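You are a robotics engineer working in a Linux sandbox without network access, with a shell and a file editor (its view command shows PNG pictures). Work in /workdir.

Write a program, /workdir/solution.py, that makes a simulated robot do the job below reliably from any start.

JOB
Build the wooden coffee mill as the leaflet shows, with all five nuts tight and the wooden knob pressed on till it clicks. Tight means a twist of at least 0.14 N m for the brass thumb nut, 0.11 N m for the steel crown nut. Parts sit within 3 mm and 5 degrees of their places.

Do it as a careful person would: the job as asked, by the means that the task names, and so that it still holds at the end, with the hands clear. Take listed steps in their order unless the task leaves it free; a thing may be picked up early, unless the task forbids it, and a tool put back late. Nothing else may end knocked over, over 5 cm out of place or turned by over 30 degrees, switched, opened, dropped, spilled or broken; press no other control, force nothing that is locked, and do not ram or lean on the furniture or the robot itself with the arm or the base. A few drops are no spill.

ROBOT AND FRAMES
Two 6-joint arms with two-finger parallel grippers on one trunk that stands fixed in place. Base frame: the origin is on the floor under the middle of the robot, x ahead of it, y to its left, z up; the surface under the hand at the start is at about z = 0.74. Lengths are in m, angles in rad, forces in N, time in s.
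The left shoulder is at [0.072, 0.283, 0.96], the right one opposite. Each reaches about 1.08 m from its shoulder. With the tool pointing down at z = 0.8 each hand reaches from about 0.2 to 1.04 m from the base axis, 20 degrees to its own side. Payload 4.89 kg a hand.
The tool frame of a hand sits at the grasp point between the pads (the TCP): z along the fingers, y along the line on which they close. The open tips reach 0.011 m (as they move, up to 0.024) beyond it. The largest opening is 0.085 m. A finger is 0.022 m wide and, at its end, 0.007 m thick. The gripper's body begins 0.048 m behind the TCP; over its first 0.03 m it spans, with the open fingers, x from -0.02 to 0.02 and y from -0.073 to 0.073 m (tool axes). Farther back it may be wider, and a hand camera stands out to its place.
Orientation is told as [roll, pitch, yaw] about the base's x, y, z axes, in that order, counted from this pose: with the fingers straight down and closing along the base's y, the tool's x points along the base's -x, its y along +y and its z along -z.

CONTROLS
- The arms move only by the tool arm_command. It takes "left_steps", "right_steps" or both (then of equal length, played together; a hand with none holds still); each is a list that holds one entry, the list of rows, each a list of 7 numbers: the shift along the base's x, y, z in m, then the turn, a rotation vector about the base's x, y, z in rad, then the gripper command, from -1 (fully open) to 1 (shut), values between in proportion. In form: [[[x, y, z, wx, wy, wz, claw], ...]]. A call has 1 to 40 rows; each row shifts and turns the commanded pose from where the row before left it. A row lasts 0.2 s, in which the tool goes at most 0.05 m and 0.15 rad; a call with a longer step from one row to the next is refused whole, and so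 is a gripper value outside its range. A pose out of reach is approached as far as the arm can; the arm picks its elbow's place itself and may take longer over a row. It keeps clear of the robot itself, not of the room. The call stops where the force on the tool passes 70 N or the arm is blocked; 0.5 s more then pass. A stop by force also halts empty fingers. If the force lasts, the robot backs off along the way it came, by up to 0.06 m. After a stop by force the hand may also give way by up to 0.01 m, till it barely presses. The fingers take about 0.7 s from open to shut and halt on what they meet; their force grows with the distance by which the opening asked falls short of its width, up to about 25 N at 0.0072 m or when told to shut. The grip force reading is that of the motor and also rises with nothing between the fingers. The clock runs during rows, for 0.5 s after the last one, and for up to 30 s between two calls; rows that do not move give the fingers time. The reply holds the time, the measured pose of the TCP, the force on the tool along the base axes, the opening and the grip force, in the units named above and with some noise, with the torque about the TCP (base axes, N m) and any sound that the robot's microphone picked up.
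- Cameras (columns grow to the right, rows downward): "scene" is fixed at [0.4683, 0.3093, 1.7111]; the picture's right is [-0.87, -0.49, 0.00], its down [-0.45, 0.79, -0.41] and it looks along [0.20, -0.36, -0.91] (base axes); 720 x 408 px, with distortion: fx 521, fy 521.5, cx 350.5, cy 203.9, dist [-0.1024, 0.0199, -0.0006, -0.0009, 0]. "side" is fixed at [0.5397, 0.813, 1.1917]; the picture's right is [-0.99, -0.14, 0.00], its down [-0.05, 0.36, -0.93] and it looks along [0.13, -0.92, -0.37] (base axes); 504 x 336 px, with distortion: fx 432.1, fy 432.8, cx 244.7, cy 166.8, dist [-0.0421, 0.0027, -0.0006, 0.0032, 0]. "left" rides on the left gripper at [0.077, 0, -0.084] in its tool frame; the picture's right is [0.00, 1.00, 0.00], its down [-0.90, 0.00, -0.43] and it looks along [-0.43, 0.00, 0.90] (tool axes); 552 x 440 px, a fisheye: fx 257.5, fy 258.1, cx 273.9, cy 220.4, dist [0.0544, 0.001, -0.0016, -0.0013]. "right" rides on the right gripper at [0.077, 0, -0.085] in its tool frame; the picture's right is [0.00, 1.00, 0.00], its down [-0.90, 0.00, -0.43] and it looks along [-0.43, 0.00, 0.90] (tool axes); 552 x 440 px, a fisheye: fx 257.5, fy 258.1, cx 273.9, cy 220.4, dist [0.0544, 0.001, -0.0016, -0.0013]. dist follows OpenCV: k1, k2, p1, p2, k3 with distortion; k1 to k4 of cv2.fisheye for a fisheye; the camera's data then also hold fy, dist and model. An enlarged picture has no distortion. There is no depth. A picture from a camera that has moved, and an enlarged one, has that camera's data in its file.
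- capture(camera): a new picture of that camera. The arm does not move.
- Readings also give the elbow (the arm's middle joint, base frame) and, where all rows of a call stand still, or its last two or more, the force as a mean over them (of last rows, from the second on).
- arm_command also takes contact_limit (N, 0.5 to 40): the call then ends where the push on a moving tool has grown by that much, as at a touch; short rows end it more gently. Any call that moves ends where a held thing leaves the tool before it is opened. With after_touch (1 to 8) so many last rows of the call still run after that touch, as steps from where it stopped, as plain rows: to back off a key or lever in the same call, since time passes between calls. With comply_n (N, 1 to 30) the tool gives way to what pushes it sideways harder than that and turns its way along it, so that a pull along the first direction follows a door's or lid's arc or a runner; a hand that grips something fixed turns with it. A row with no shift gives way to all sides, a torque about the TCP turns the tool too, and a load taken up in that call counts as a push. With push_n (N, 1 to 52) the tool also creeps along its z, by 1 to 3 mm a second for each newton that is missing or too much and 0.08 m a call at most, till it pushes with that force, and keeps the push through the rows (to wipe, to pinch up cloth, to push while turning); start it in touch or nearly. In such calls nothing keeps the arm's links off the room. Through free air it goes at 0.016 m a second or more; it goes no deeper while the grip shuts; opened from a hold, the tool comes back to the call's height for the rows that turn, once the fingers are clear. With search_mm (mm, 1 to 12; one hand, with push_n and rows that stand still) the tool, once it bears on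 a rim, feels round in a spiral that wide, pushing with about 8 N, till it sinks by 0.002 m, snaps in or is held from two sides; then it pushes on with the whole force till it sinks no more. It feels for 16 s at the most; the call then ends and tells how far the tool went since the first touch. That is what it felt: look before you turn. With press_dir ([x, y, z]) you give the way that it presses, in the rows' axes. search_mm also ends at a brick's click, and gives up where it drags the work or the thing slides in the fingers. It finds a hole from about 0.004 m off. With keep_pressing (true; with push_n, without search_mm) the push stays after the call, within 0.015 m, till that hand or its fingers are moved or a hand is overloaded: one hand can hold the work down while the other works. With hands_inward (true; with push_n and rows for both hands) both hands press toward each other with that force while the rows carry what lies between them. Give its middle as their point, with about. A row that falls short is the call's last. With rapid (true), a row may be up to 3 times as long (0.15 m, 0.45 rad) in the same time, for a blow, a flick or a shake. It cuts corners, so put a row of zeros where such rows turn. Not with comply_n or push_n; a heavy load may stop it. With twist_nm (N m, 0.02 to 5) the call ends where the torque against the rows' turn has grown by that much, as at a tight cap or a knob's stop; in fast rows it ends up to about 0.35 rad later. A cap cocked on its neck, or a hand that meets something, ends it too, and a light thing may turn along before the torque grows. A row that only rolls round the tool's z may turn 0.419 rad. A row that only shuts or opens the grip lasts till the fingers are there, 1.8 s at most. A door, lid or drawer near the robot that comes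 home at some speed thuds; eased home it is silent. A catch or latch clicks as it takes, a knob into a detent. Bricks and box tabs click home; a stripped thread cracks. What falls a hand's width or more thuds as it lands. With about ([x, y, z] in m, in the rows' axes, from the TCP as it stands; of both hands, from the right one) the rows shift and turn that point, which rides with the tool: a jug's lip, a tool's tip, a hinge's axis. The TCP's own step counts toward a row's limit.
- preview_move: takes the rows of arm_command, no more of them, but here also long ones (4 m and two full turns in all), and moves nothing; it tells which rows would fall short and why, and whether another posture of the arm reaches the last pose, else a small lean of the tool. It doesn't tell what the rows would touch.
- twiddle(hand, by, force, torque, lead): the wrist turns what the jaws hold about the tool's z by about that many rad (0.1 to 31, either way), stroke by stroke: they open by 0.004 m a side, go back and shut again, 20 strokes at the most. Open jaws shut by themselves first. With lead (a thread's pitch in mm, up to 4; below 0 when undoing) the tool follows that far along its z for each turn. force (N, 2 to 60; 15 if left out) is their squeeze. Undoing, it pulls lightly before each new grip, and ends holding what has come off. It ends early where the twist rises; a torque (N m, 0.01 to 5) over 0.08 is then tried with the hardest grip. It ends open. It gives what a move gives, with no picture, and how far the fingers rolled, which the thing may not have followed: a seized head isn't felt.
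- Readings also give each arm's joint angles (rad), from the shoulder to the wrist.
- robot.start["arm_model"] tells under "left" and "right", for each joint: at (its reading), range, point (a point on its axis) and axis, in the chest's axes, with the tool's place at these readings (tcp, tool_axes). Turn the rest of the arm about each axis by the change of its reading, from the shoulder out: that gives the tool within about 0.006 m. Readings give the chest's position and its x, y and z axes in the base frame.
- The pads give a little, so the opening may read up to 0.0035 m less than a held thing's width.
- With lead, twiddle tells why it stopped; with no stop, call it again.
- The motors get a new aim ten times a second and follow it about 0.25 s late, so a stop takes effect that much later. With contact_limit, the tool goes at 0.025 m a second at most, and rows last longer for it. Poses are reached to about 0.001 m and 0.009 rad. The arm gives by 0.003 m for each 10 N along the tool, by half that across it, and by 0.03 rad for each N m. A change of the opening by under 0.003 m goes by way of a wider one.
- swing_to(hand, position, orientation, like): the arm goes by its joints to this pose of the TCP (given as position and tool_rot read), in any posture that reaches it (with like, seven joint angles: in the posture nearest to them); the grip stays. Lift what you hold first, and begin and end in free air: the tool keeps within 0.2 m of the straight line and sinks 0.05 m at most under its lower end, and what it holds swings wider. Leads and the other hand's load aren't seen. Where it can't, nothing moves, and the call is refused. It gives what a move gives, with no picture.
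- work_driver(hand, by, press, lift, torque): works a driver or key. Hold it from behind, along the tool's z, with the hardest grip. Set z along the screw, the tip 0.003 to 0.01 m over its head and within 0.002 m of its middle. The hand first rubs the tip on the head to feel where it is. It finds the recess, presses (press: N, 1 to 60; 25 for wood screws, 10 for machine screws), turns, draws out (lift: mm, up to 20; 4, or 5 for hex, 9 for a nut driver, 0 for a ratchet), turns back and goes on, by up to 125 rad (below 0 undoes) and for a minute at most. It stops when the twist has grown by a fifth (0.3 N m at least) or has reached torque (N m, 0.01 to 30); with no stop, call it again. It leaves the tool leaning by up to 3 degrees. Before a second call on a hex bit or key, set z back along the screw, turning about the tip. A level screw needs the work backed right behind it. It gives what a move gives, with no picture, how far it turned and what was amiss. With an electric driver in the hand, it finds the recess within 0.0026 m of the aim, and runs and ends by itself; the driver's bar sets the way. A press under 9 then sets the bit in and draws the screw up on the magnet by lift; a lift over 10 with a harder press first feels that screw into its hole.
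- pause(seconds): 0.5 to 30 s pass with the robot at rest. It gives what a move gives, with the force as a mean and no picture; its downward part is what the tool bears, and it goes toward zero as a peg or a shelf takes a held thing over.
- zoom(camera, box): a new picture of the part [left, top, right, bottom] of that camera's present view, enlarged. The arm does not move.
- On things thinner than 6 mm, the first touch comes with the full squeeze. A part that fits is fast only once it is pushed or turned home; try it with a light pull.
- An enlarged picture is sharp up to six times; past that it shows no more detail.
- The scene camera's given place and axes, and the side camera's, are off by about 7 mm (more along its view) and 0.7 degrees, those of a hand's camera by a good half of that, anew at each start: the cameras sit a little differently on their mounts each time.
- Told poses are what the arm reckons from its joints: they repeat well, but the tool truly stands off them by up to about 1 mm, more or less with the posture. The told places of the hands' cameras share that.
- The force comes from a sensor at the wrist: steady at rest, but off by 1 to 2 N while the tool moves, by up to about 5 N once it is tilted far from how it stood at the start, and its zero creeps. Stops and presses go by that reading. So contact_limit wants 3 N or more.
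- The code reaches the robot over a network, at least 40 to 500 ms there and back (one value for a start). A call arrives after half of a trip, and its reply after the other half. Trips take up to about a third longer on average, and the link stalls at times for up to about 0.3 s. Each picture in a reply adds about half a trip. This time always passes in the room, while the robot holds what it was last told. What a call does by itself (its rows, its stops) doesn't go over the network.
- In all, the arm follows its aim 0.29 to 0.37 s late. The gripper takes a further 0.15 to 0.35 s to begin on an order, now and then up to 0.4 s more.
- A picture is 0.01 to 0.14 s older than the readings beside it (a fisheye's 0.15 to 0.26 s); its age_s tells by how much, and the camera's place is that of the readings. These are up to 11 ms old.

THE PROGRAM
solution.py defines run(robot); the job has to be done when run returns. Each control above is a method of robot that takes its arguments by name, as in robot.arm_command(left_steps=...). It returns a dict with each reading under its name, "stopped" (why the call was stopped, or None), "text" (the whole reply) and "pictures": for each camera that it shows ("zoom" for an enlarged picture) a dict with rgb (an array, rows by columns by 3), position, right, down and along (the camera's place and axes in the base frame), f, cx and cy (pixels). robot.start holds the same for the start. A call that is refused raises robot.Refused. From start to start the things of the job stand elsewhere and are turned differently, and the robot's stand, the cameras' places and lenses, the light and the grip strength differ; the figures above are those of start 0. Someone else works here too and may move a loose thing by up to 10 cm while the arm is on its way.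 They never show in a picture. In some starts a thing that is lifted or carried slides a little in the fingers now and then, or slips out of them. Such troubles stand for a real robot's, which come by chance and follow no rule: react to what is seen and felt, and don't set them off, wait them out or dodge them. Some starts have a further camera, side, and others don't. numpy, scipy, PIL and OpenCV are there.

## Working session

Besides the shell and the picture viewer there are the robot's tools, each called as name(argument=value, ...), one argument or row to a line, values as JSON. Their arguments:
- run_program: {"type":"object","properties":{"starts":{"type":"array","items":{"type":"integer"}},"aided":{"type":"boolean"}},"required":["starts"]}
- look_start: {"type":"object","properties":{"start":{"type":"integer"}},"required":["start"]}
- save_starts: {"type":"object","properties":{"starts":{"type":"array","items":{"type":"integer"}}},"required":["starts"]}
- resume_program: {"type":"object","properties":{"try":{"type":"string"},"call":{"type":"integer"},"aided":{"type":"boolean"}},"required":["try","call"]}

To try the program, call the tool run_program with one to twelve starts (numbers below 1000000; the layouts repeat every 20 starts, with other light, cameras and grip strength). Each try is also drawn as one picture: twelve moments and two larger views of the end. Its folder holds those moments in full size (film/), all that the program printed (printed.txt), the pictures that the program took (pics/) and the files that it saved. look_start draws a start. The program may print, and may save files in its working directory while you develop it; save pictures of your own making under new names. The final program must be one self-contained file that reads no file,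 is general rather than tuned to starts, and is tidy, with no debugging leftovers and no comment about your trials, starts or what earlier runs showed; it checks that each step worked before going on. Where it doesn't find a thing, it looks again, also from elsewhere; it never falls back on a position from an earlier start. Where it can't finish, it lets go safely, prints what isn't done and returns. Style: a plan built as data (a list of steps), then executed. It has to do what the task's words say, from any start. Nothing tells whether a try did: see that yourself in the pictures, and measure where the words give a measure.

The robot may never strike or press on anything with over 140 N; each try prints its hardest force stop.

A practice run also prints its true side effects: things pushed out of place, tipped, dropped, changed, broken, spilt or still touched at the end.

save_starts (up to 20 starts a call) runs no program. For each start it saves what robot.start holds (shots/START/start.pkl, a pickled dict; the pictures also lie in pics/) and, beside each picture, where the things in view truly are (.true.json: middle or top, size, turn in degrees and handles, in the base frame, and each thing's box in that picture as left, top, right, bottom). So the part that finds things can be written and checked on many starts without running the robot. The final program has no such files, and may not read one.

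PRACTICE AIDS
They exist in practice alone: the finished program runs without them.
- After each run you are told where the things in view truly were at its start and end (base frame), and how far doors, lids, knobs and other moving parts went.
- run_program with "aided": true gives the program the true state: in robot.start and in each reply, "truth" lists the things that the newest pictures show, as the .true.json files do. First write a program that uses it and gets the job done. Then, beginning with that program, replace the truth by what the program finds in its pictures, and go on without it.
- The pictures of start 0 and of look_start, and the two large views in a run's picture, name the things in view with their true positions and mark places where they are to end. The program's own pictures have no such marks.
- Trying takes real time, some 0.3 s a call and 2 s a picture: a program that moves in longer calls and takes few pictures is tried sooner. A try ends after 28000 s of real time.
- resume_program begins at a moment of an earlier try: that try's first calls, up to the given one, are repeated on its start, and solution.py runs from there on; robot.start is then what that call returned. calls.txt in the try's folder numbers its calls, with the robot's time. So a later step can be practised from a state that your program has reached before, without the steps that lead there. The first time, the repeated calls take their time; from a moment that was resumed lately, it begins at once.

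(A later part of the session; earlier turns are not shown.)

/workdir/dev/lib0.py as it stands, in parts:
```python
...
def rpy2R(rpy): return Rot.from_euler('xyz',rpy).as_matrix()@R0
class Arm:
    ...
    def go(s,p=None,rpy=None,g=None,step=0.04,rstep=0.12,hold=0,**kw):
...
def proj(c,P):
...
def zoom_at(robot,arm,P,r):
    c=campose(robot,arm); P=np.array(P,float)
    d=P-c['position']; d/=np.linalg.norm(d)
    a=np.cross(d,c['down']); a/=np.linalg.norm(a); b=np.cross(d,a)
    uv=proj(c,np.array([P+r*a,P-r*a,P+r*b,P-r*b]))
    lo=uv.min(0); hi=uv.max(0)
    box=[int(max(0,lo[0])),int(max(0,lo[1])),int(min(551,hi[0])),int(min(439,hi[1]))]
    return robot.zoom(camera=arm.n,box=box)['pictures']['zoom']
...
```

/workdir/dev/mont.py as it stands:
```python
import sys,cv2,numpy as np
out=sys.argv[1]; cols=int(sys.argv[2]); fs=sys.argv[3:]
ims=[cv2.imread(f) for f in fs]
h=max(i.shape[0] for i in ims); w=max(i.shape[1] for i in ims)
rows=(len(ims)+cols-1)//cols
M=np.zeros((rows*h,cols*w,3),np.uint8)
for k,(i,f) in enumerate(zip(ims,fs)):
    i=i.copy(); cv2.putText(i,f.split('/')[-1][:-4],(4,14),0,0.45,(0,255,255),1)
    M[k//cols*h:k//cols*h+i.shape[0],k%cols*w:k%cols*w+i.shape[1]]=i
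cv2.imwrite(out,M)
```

run_program(
  starts=[0],
  aided=true,
)

```text
start 0: the program ran to its end; ended at 135 s after 92 calls; force stops 0; side effects: none; picture: runs/005_start0/film.png
truly, at the start (base frame, m): mill frame middle [0.719, 0.01, 0.794], turned 91.0 degrees; grounds drawer middle [0.573, 0.11, 0.761], turned -150.0 degrees; mill wall panel middle [0.833, 0.175, 0.781], turned -91.0 degrees; mill wall panel middle [0.869, 0.174, 0.781], turned -91.0 degrees; mill wall panel middle [0.905, 0.174, 0.781], turned -91.0 degrees; mill front rail middle [0.797, 0.176, 0.759], turned -91.0 degrees; mill top plate middle [0.858, 0.005, 0.745], turned -90.0 degrees; steel ring burr middle [0.737, -0.299, 0.752], turned 25.0 degrees; burr spindle middle [0.9, 0.106, 0.806], turned -91.0 degrees; copper bean hopper middle [0.859, -0.211, 0.76], turned 66.0 degrees; steel spacer middle [0.592, -0.219, 0.746], turned 93.0 degrees; notched grind wheel middle [0.767, -0.104, 0.744], turned -13.0 degrees; black lock ring middle [0.565, -0.088, 0.744], turned -153.0 degrees; mill crank arm middle [0.496, -0.171, 0.753], turned 32.0 degrees; brass thumb nut middle [0.647, -0.241, 0.746], turned 93.0 degrees; brass thumb nut middle [0.85, -0.101, 0.746], turned 143.0 degrees
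truly, at the end (base frame, m): mill frame middle [0.719, 0.01, 0.794], turned 91.0 degrees; grounds drawer middle [0.573, 0.11, 0.761], turned -150.0 degrees; mill wall panel middle [0.833, 0.175, 0.781], turned -91.0 degrees; mill wall panel middle [0.869, 0.174, 0.781], turned -91.0 degrees; mill wall panel middle [0.905, 0.174, 0.781], turned -91.0 degrees; mill front rail middle [0.797, 0.176, 0.759], turned -91.0 degrees; mill top plate middle [0.858, 0.005, 0.745], turned -90.0 degrees; steel ring burr middle [0.737, -0.299, 0.752], turned 25.0 degrees; burr spindle middle [0.9, 0.106, 0.806], turned -91.0 degrees; copper bean hopper middle [0.859, -0.211, 0.76], turned 66.0 degrees; steel spacer middle [0.592, -0.219, 0.746], turned 93.0 degrees; notched grind wheel middle [0.767, -0.104, 0.744], turned -13.0 degrees; black lock ring middle [0.565, -0.088, 0.744], turned -153.0 degrees; mill crank arm middle [0.496, -0.171, 0.753], turned 32.0 degrees; brass thumb nut middle [0.647, -0.241, 0.746], turned 93.0 degrees; brass thumb nut middle [0.85, -0.101, 0.746], turned 143.0 degrees
[0.737, -0.299, 0.752]
[0.859, -0.211, 0.76]
[0.592, -0.219, 0.746]
[0.767, -0.104, 0.744]
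[0.565, -0.088, 0.744]
[0.496, -0.171, 0.753]
[0.647, -0.241, 0.746]
[ 0.68295059 -0.11327861  0.75      ]
[0.74651267 0.13259446 0.76      ]
```

```bash
cd /workdir; Z=($(ls runs/005_start0/pics/*zoom.png)); echo ${#Z[@]}; python3 dev/mont.py my/m.png 3 ${Z[@]:0:9}; python3 dev/mont.py my/m2.png 3 ${Z[@]:9:6};  python3 dev/mont.py my/m3.png 3 ${Z[@]:15:9}; python3 dev/mont.py my/m4.png 3 ${Z[@]:24:9}
```

```text
33
```

View /workdir/my/m.png

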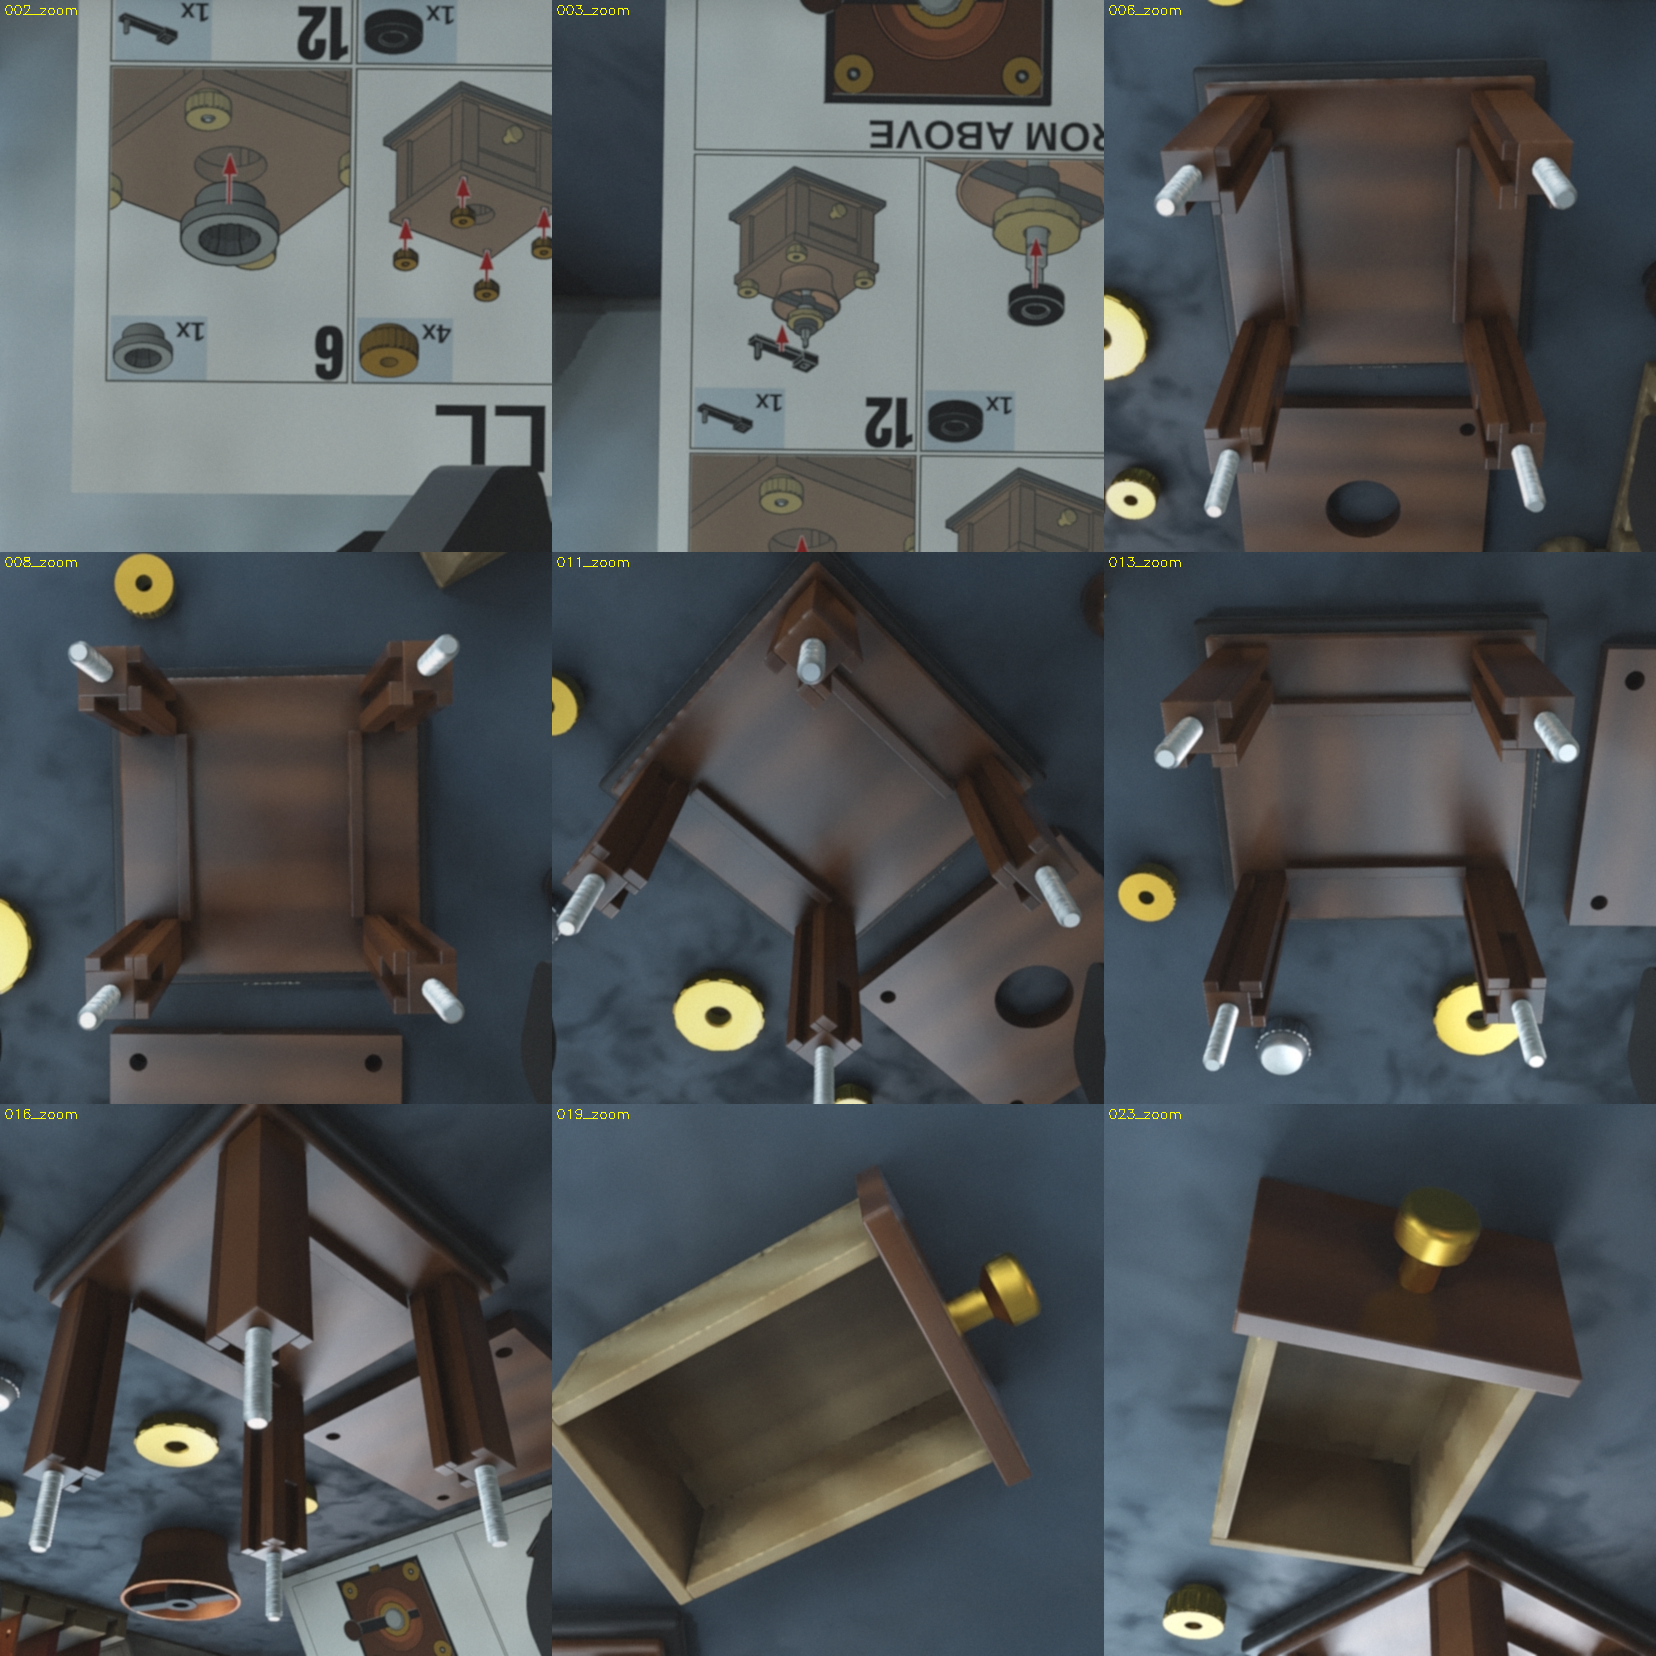

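View /workdir/my/m2.png

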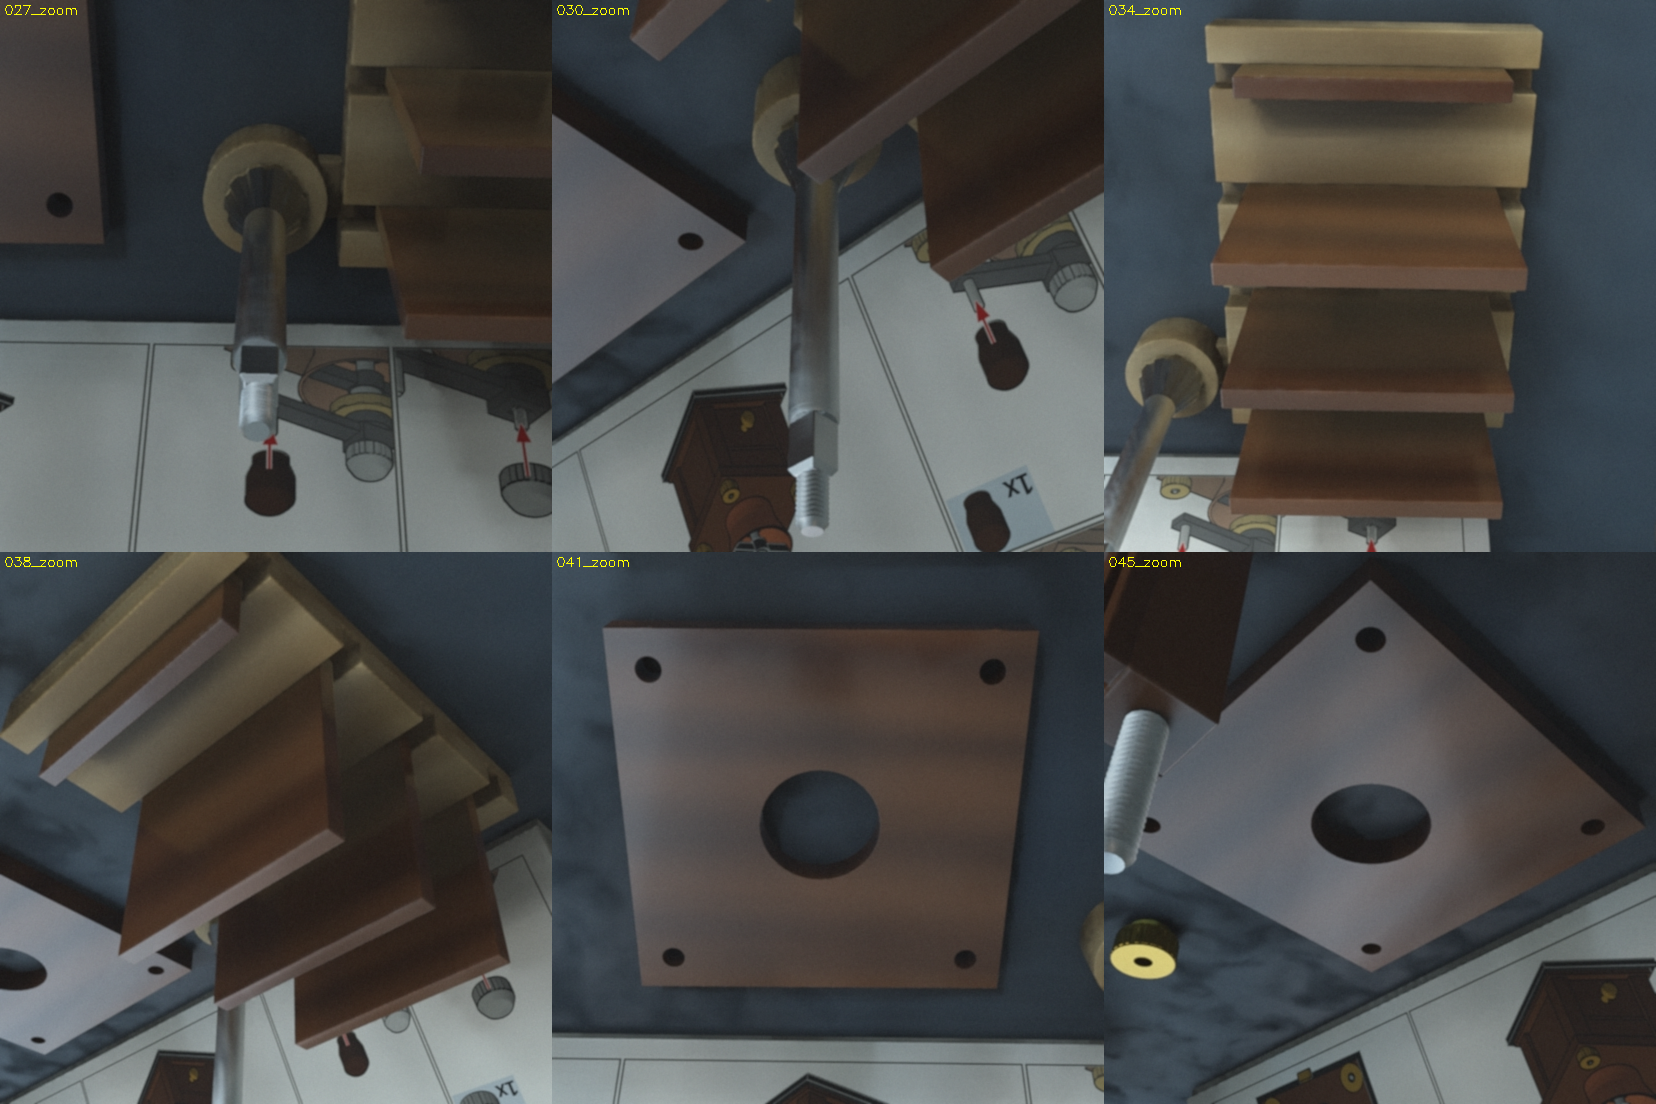

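View /workdir/my/m3.png

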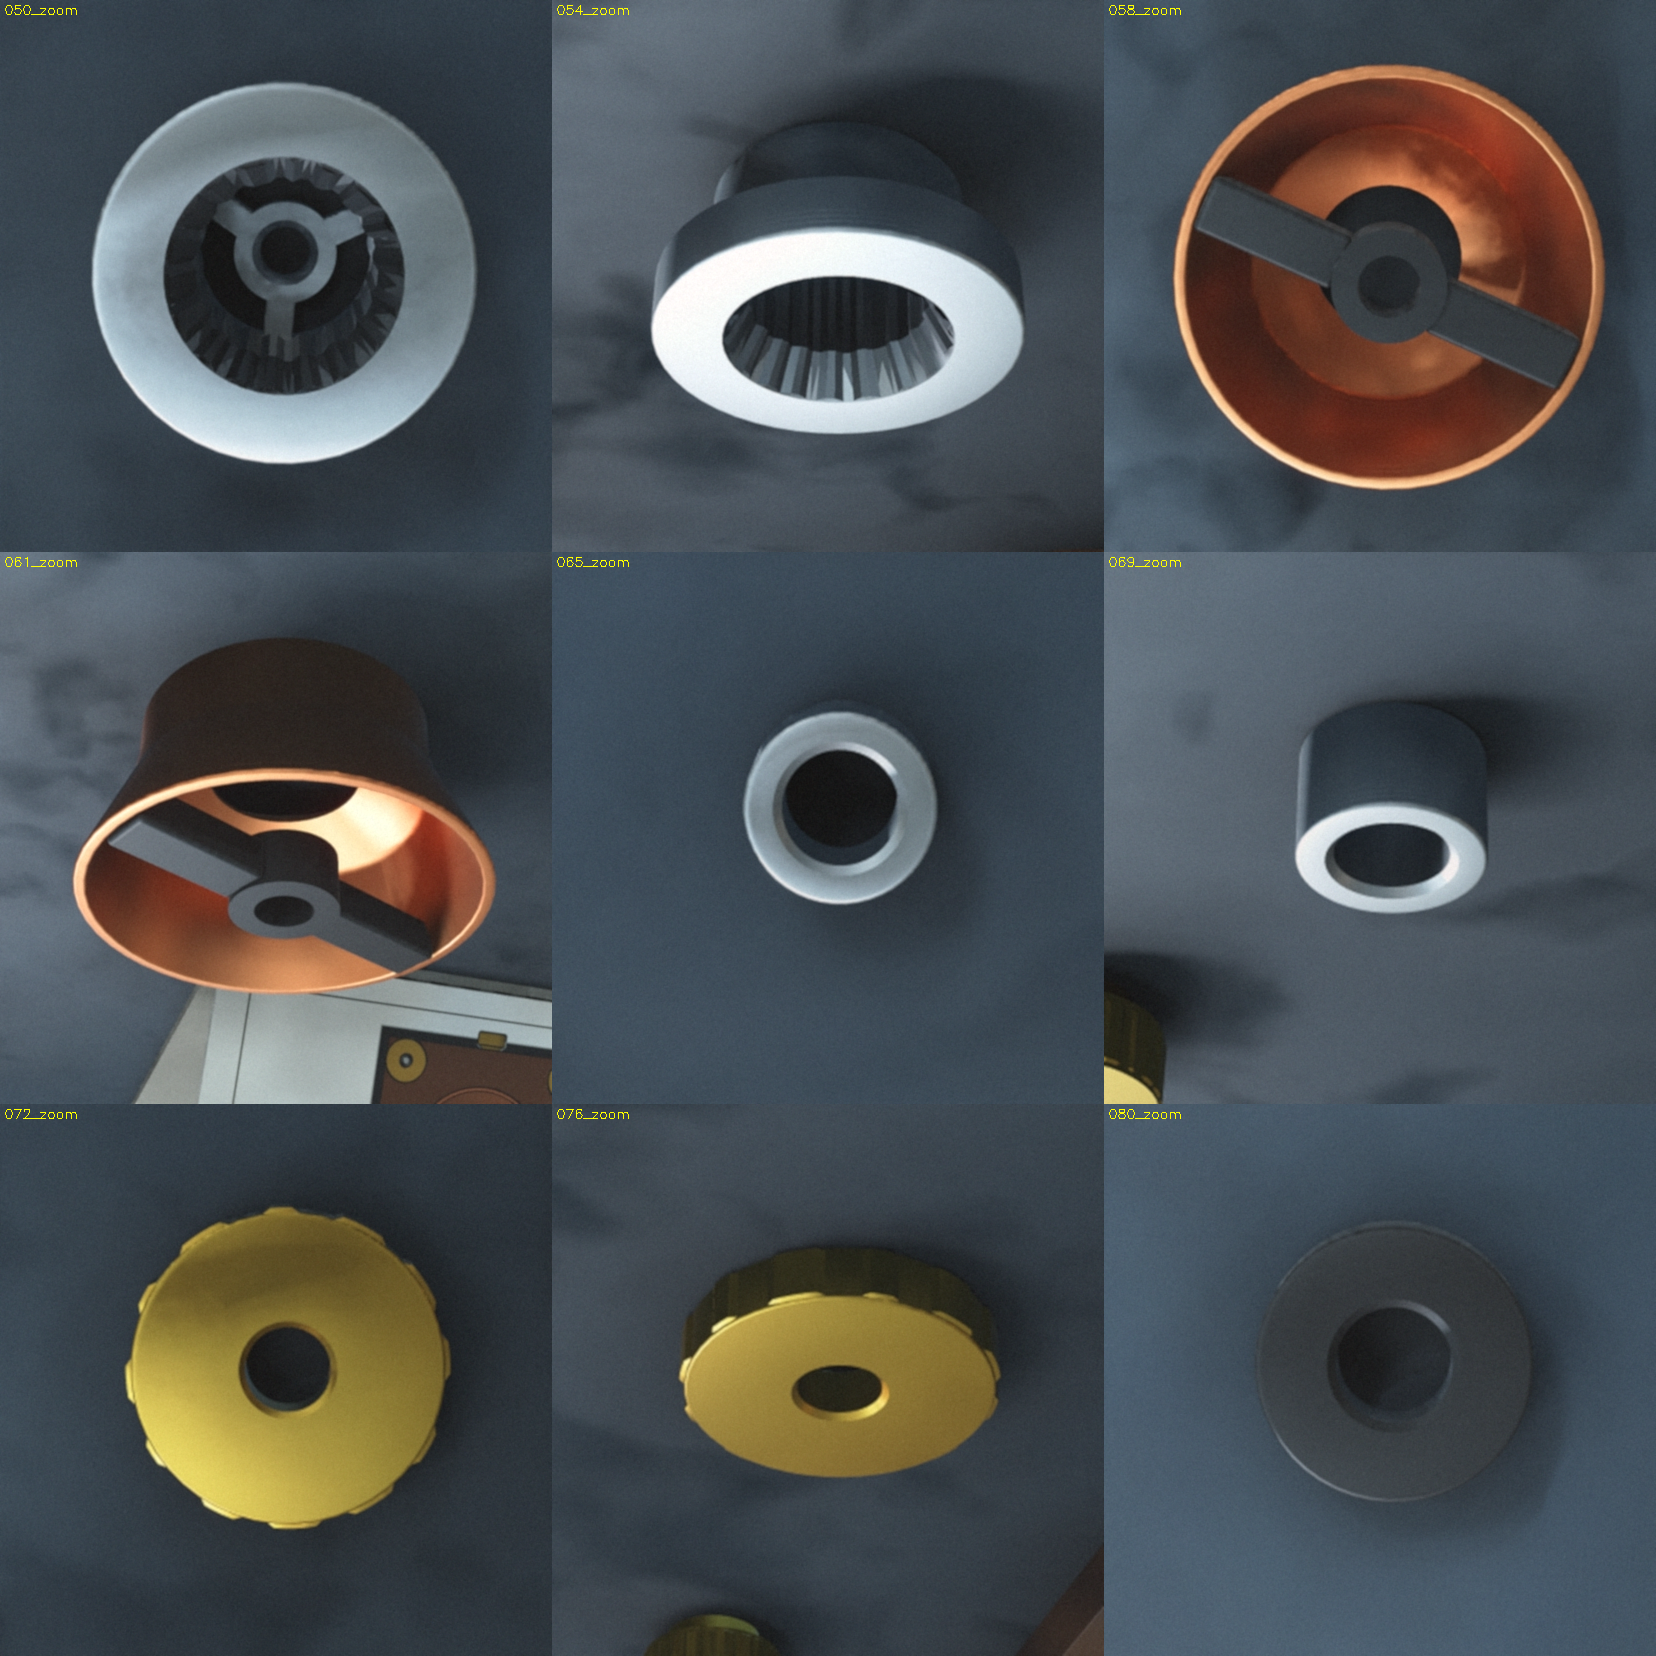

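View /workdir/my/m4.png

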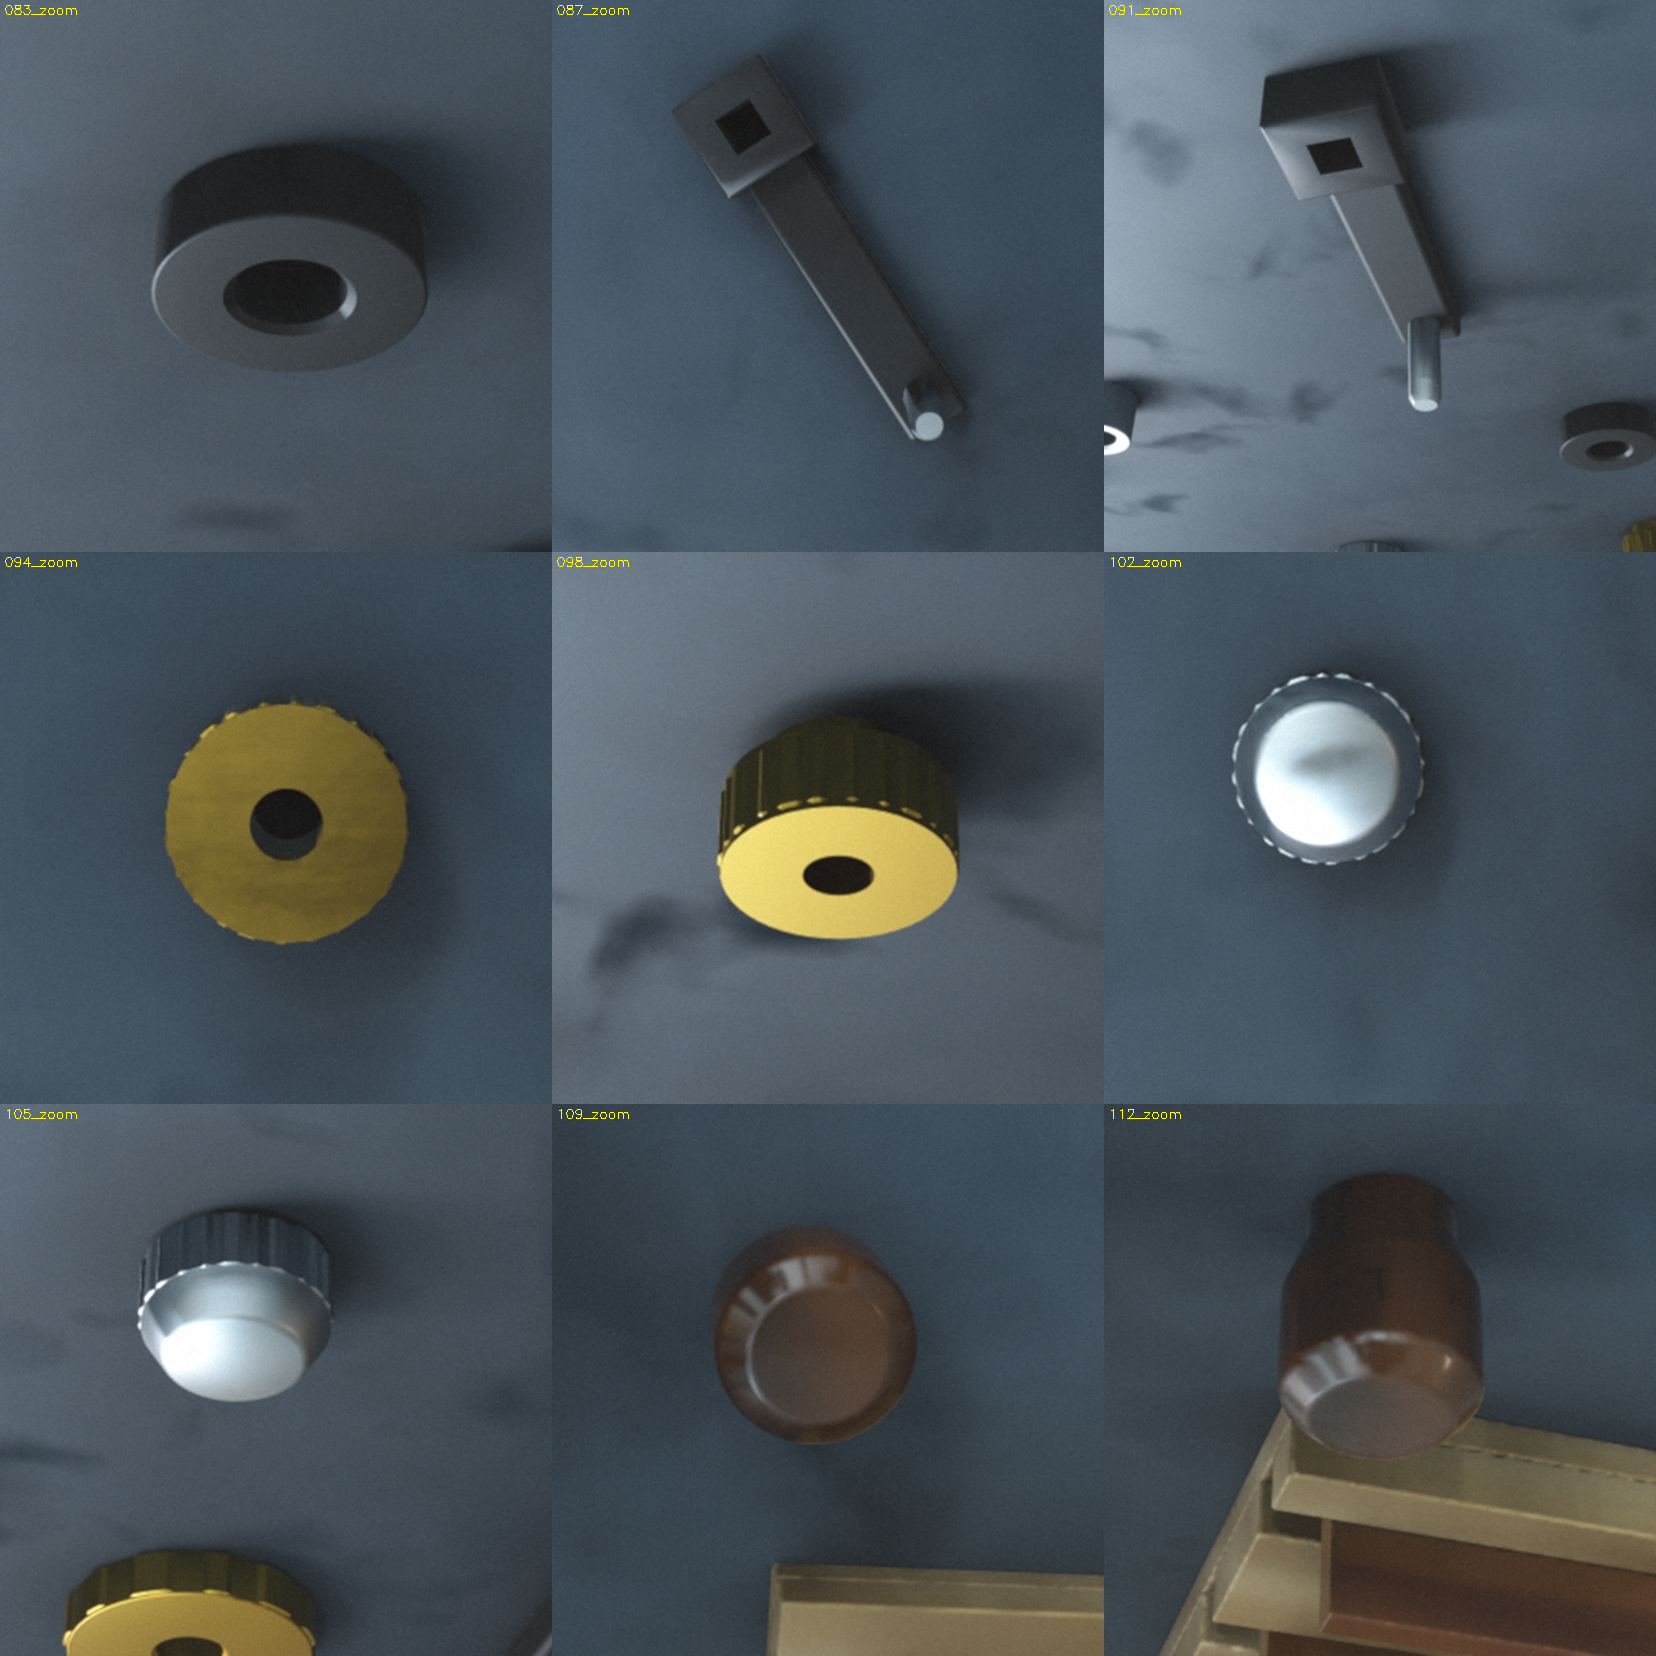

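```bash
cd /workdir; cat dev/lib0.py > solution.py; cat >> solution.py <<'E'
import time
def run(robot):
    L=Arm(robot,'left'); R=Arm(robot,'right')
    D=[]
    def above(A,P,h,yaw,off=(0,0),pitch=0):
        Rm=rpy2R([0,pitch,yaw])
        cam=np.array(P)+[off[0],off[1],h]
        A.go(cam-Rm@np.array([0.077,0,-0.084]),[0,pitch,yaw],hold=1,rstep=0.149)
        z=zoom_at(robot,A,P,0.02)
        D.append((A.n,P,A.p.copy(),A.R.copy(),A.last[A.n+'_joint angles'],z))
    for A,P in ((R,[0.647,-0.241,0.753]),(L,[0.621,-0.009,0.753])):
        if A is L: R.go([0.5,-0.45,1.05],[0,0,0])
        t=np.array([P[0],P[1],0.98])
        for k in range(3):
            r=A.go(t,[0,0,0]); print('want',t,'got',r[A.n+'_position'],r[A.n+'_tool_rot'])
        for k in range(3):
            r=robot.arm_command(**{A.n+'_steps':[[[0,0,0,0,0,0,-1]]]}); print('zero',r[A.n+'_position'],r[A.n+'_tool_rot'])
        for k in range(5):
            r=robot.arm_command(**{A.n+'_steps':[[[0.0002,0,0,0,0,0.002,-1]]]}); print('+.2',r[A.n+'_position'],r[A.n+'_tool_rot'])
        for k in range(5):
            r=robot.arm_command(**{A.n+'_steps':[[[-0.0002,0,0,0,0,-0.002,-1]]]}); print('-.2',r[A.n+'_position'],r[A.n+'_tool_rot'])
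        A.p=np.array(r[A.n+'_position'])
        lo=0.14 if A is R else 0.22
        for yaw in (0,1.2,2.4,1.2,0,-1.2,-2.4): above(A,P,lo,yaw)
        for yaw in (-2.4,-1.2,0,1.2,2.4): above(A,P,0.30,yaw)
        above(A,P,0.3,1.2)
        for off in ((-0.12,0),(0,0.1),(0,-0.1),(0.05,0)): above(A,P,0.22,0,off)
        above(A,P,0.26,0,(0,0),0.4); above(A,P,0.22,0,(-0.2,0),-0.3)
    pickle.dump(D,open('cal.pkl','wb'))
E
python3 - <<'E'
import pickle,sys,numpy as np
sys.path.insert(0,'dev')
from lib0 import *
from scipy.optimize import least_squares
c=pickle.load(open('shots/0/start.pkl','rb'))['pictures']['scene']
def onplane(u,v,z): return np.append(least_squares(lambda x:proj(c,[x[0],x[1],z])[0]-[u,v],[0.6,0]).x,z)
print(onplane(363,228.5,0.753),onplane(400,148.5,0.753),onplane(286,158,0.753),onplane(361.5,138.5,0.753))
E
```

```text
[ 0.63343489 -0.03221883  0.753     ] [ 0.65326614 -0.23034489  0.753     ] [ 0.851476   -0.09154923  0.753     ] [ 0.73633353 -0.21151512  0.753     ]
```

```bash
cd /workdir; sed -i 's/\[0.621,-0.009,0.753\]/[0.628,-0.043,0.753]/' solution.py
```

```text
(no output)
```

run_program(
  starts=[0],
  aided=true,
)

```text
start 0: the program ran to its end; ended at 141 s after 109 calls; force stops 0; side effects: none; picture: runs/006_start0/film.png
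truly, at the start (base frame, m): mill frame middle [0.719, 0.01, 0.794], turned 91.0 degrees; grounds drawer middle [0.573, 0.11, 0.761], turned -150.0 degrees; mill wall panel middle [0.833, 0.175, 0.781], turned -91.0 degrees; mill wall panel middle [0.869, 0.174, 0.781], turned -91.0 degrees; mill wall panel middle [0.905, 0.174, 0.781], turned -91.0 degrees; mill front rail middle [0.797, 0.176, 0.759], turned -91.0 degrees; mill top plate middle [0.858, 0.005, 0.745], turned -90.0 degrees; steel ring burr middle [0.737, -0.299, 0.752], turned 25.0 degrees; burr spindle middle [0.9, 0.106, 0.806], turned -91.0 degrees; copper bean hopper middle [0.859, -0.211, 0.76], turned 66.0 degrees; steel spacer middle [0.592, -0.219, 0.746], turned 93.0 degrees; notched grind wheel middle [0.767, -0.104, 0.744], turned -13.0 degrees; black lock ring middle [0.565, -0.088, 0.744], turned -153.0 degrees; mill crank arm middle [0.496, -0.171, 0.753], turned 32.0 degrees; brass thumb nut middle [0.647, -0.241, 0.746], turned 93.0 degrees; brass thumb nut middle [0.85, -0.101, 0.746], turned 143.0 degrees
truly, at the end (base frame, m): mill frame middle [0.719, 0.01, 0.794], turned 91.0 degrees; grounds drawer middle [0.573, 0.11, 0.761], turned -150.0 degrees; mill wall panel middle [0.833, 0.175, 0.781], turned -91.0 degrees; mill wall panel middle [0.869, 0.174, 0.781], turned -91.0 degrees; mill wall panel middle [0.905, 0.174, 0.781], turned -91.0 degrees; mill front rail middle [0.797, 0.176, 0.759], turned -91.0 degrees; mill top plate middle [0.858, 0.005, 0.745], turned -90.0 degrees; steel ring burr middle [0.737, -0.299, 0.752], turned 25.0 degrees; burr spindle middle [0.9, 0.106, 0.806], turned -91.0 degrees; copper bean hopper middle [0.859, -0.211, 0.76], turned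 66.0 degrees; steel spacer middle [0.592, -0.219, 0.746], turned 93.0 degrees; notched grind wheel middle [0.767, -0.104, 0.744], turned -13.0 degrees; black lock ring middle [0.565, -0.088, 0.744], turned -153.0 degrees; mill crank arm middle [0.496, -0.171, 0.753], turned 32.0 degrees; brass thumb nut middle [0.647, -0.241, 0.746], turned 93.0 degrees; brass thumb nut middle [0.85, -0.101, 0.746], turned 143.0 degrees
want [ 0.647 -0.241  0.98 ] got [0.6469, -0.2409, 0.9796] [-0.002, 0.0, 0.0]
want [ 0.647 -0.241  0.98 ] got [0.6469, -0.2413, 0.9797] [0.002, -0.002, 0.002]
want [ 0.647 -0.241  0.98 ] got [0.647, -0.2413, 0.9811] [0.002, -0.002, 0.0]
zero [0.647, -0.2413, 0.981] [0.002, -0.002, 0.0]
zero [0.647, -0.2413, 0.981] [0.002, -0.002, 0.0]
zero [0.647, -0.2413, 0.981] [0.002, -0.002, 0.0]
+.2 [0.647, -0.2413, 0.981] [0.002, -0.002, 0.0]
+.2 [0.647, -0.2413, 0.981] [0.002, -0.002, 0.0]
+.2 [0.6477, -0.241, 0.9809] [0.002, -0.002, 0.0]
+.2 [0.6477, -0.241, 0.9808] [0.002, -0.002, 0.0]
+.2 [0.6478, -0.2409, 0.981] [-0.004, 0.007, 0.011]
-.2 [0.6477, -0.2409, 0.9808] [-0.004, 0.007, 0.009]
-.2 [0.6477, -0.2409, 0.9809] [-0.004, 0.007, 0.009]
-.2 [0.6477, -0.2409, 0.9809] [-0.004, 0.007, 0.0]
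-.2 [0.647, -0.2413, 0.9808] [-0.004, 0.007, 0.0]
-.2 [0.647, -0.2413, 0.9809] [-0.004, 0.007, 0.0]
want [ 0.628 -0.043  0.98 ] got [0.6278, -0.0428, 0.9798] [0.002, 0.002, 0.0]
want [ 0.628 -0.043  0.98 ] got [0.6277, -0.043, 0.981] [0.0, 0.002, 0.0]
want [ 0.628 -0.043  0.98 ] got [0.6275, -0.0431, 0.9797] [0.0, 0.002, 0.0]
zero [0.6275, -0.043, 0.9798] [0.0, 0.002, 0.0]
zero [0.6275, -0.0431, 0.9798] [0.0, 0.002, 0.0]
zero [0.6275, -0.043, 0.9798] [0.0, 0.002, 0.0]
+.2 [0.6285, -0.0431, 0.9802] [0.0, 0.002, 0.0]
+.2 [0.629, -0.0433, 0.98] [0.0, 0.002, 0.0]
+.2 [0.629, -0.0433, 0.98] [0.0, 0.002, 0.0]
+.2 [0.6289, -0.0434, 0.98] [0.003, -0.007, 0.01]
+.2 [0.6289, -0.0434, 0.98] [0.003, -0.007, 0.009]
-.2 [0.6289, -0.0434, 0.98] [0.003, -0.007, 0.009]
-.2 [0.6289, -0.0434, 0.98] [0.003, -0.007, 0.009]
-.2 [0.6289, -0.0434, 0.98] [0.003, -0.007, 0.009]
-.2 [0.6289, -0.0434, 0.98] [0.003, -0.007, 0.0]
-.2 [0.6289, -0.0434, 0.98] [0.003, -0.007, 0.0]
```

```bash
cd /workdir; ls runs/006_start0; cat runs/006_start0/printed.txt
```

```text
cal.pkl
calls.txt
film
film.png
pics
printed.txt
solution.py
want [ 0.647 -0.241  0.98 ] got [0.6469, -0.2409, 0.9796] [-0.002, 0.0, 0.0]
want [ 0.647 -0.241  0.98 ] got [0.6469, -0.2413, 0.9797] [0.002, -0.002, 0.002]
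want [ 0.647 -0.241  0.98 ] got [0.647, -0.2413, 0.9811] [0.002, -0.002, 0.0]
zero [0.647, -0.2413, 0.981] [0.002, -0.002, 0.0]
zero [0.647, -0.2413, 0.981] [0.002, -0.002, 0.0]
zero [0.647, -0.2413, 0.981] [0.002, -0.002, 0.0]
+.2 [0.647, -0.2413, 0.981] [0.002, -0.002, 0.0]
+.2 [0.647, -0.2413, 0.981] [0.002, -0.002, 0.0]
+.2 [0.6477, -0.241, 0.9809] [0.002, -0.002, 0.0]
+.2 [0.6477, -0.241, 0.9808] [0.002, -0.002, 0.0]
+.2 [0.6478, -0.2409, 0.981] [-0.004, 0.007, 0.011]
-.2 [0.6477, -0.2409, 0.9808] [-0.004, 0.007, 0.009]
-.2 [0.6477, -0.2409, 0.9809] [-0.004, 0.007, 0.009]
-.2 [0.6477, -0.2409, 0.9809] [-0.004, 0.007, 0.0]
-.2 [0.647, -0.2413, 0.9808] [-0.004, 0.007, 0.0]
-.2 [0.647, -0.2413, 0.9809] [-0.004, 0.007, 0.0]
want [ 0.628 -0.043  0.98 ] got [0.6278, -0.0428, 0.9798] [0.002, 0.002, 0.0]
want [ 0.628 -0.043  0.98 ] got [0.6277, -0.043, 0.981] [0.0, 0.002, 0.0]
want [ 0.628 -0.043  0.98 ] got [0.6275, -0.0431, 0.9797] [0.0, 0.002, 0.0]
zero [0.6275, -0.043, 0.9798] [0.0, 0.002, 0.0]
zero [0.6275, -0.0431, 0.9798] [0.0, 0.002, 0.0]
zero [0.6275, -0.043, 0.9798] [0.0, 0.002, 0.0]
+.2 [0.6285, -0.0431, 0.9802] [0.0, 0.002, 0.0]
+.2 [0.629, -0.0433, 0.98] [0.0, 0.002, 0.0]
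+.2 [0.629, -0.0433, 0.98] [0.0, 0.002, 0.0]
+.2 [0.6289, -0.0434, 0.98] [0.003, -0.007, 0.01]
+.2 [0.6289, -0.0434, 0.98] [0.003, -0.007, 0.009]
-.2 [0.6289, -0.0434, 0.98] [0.003, -0.007, 0.009]
-.2 [0.6289, -0.0434, 0.98] [0.003, -0.007, 0.009]
-.2 [0.6289, -0.0434, 0.98] [0.003, -0.007, 0.009]
-.2 [0.6289, -0.0434, 0.98] [0.003, -0.007, 0.0]
-.2 [0.6289, -0.0434, 0.98] [0.003, -0.007, 0.0]
```

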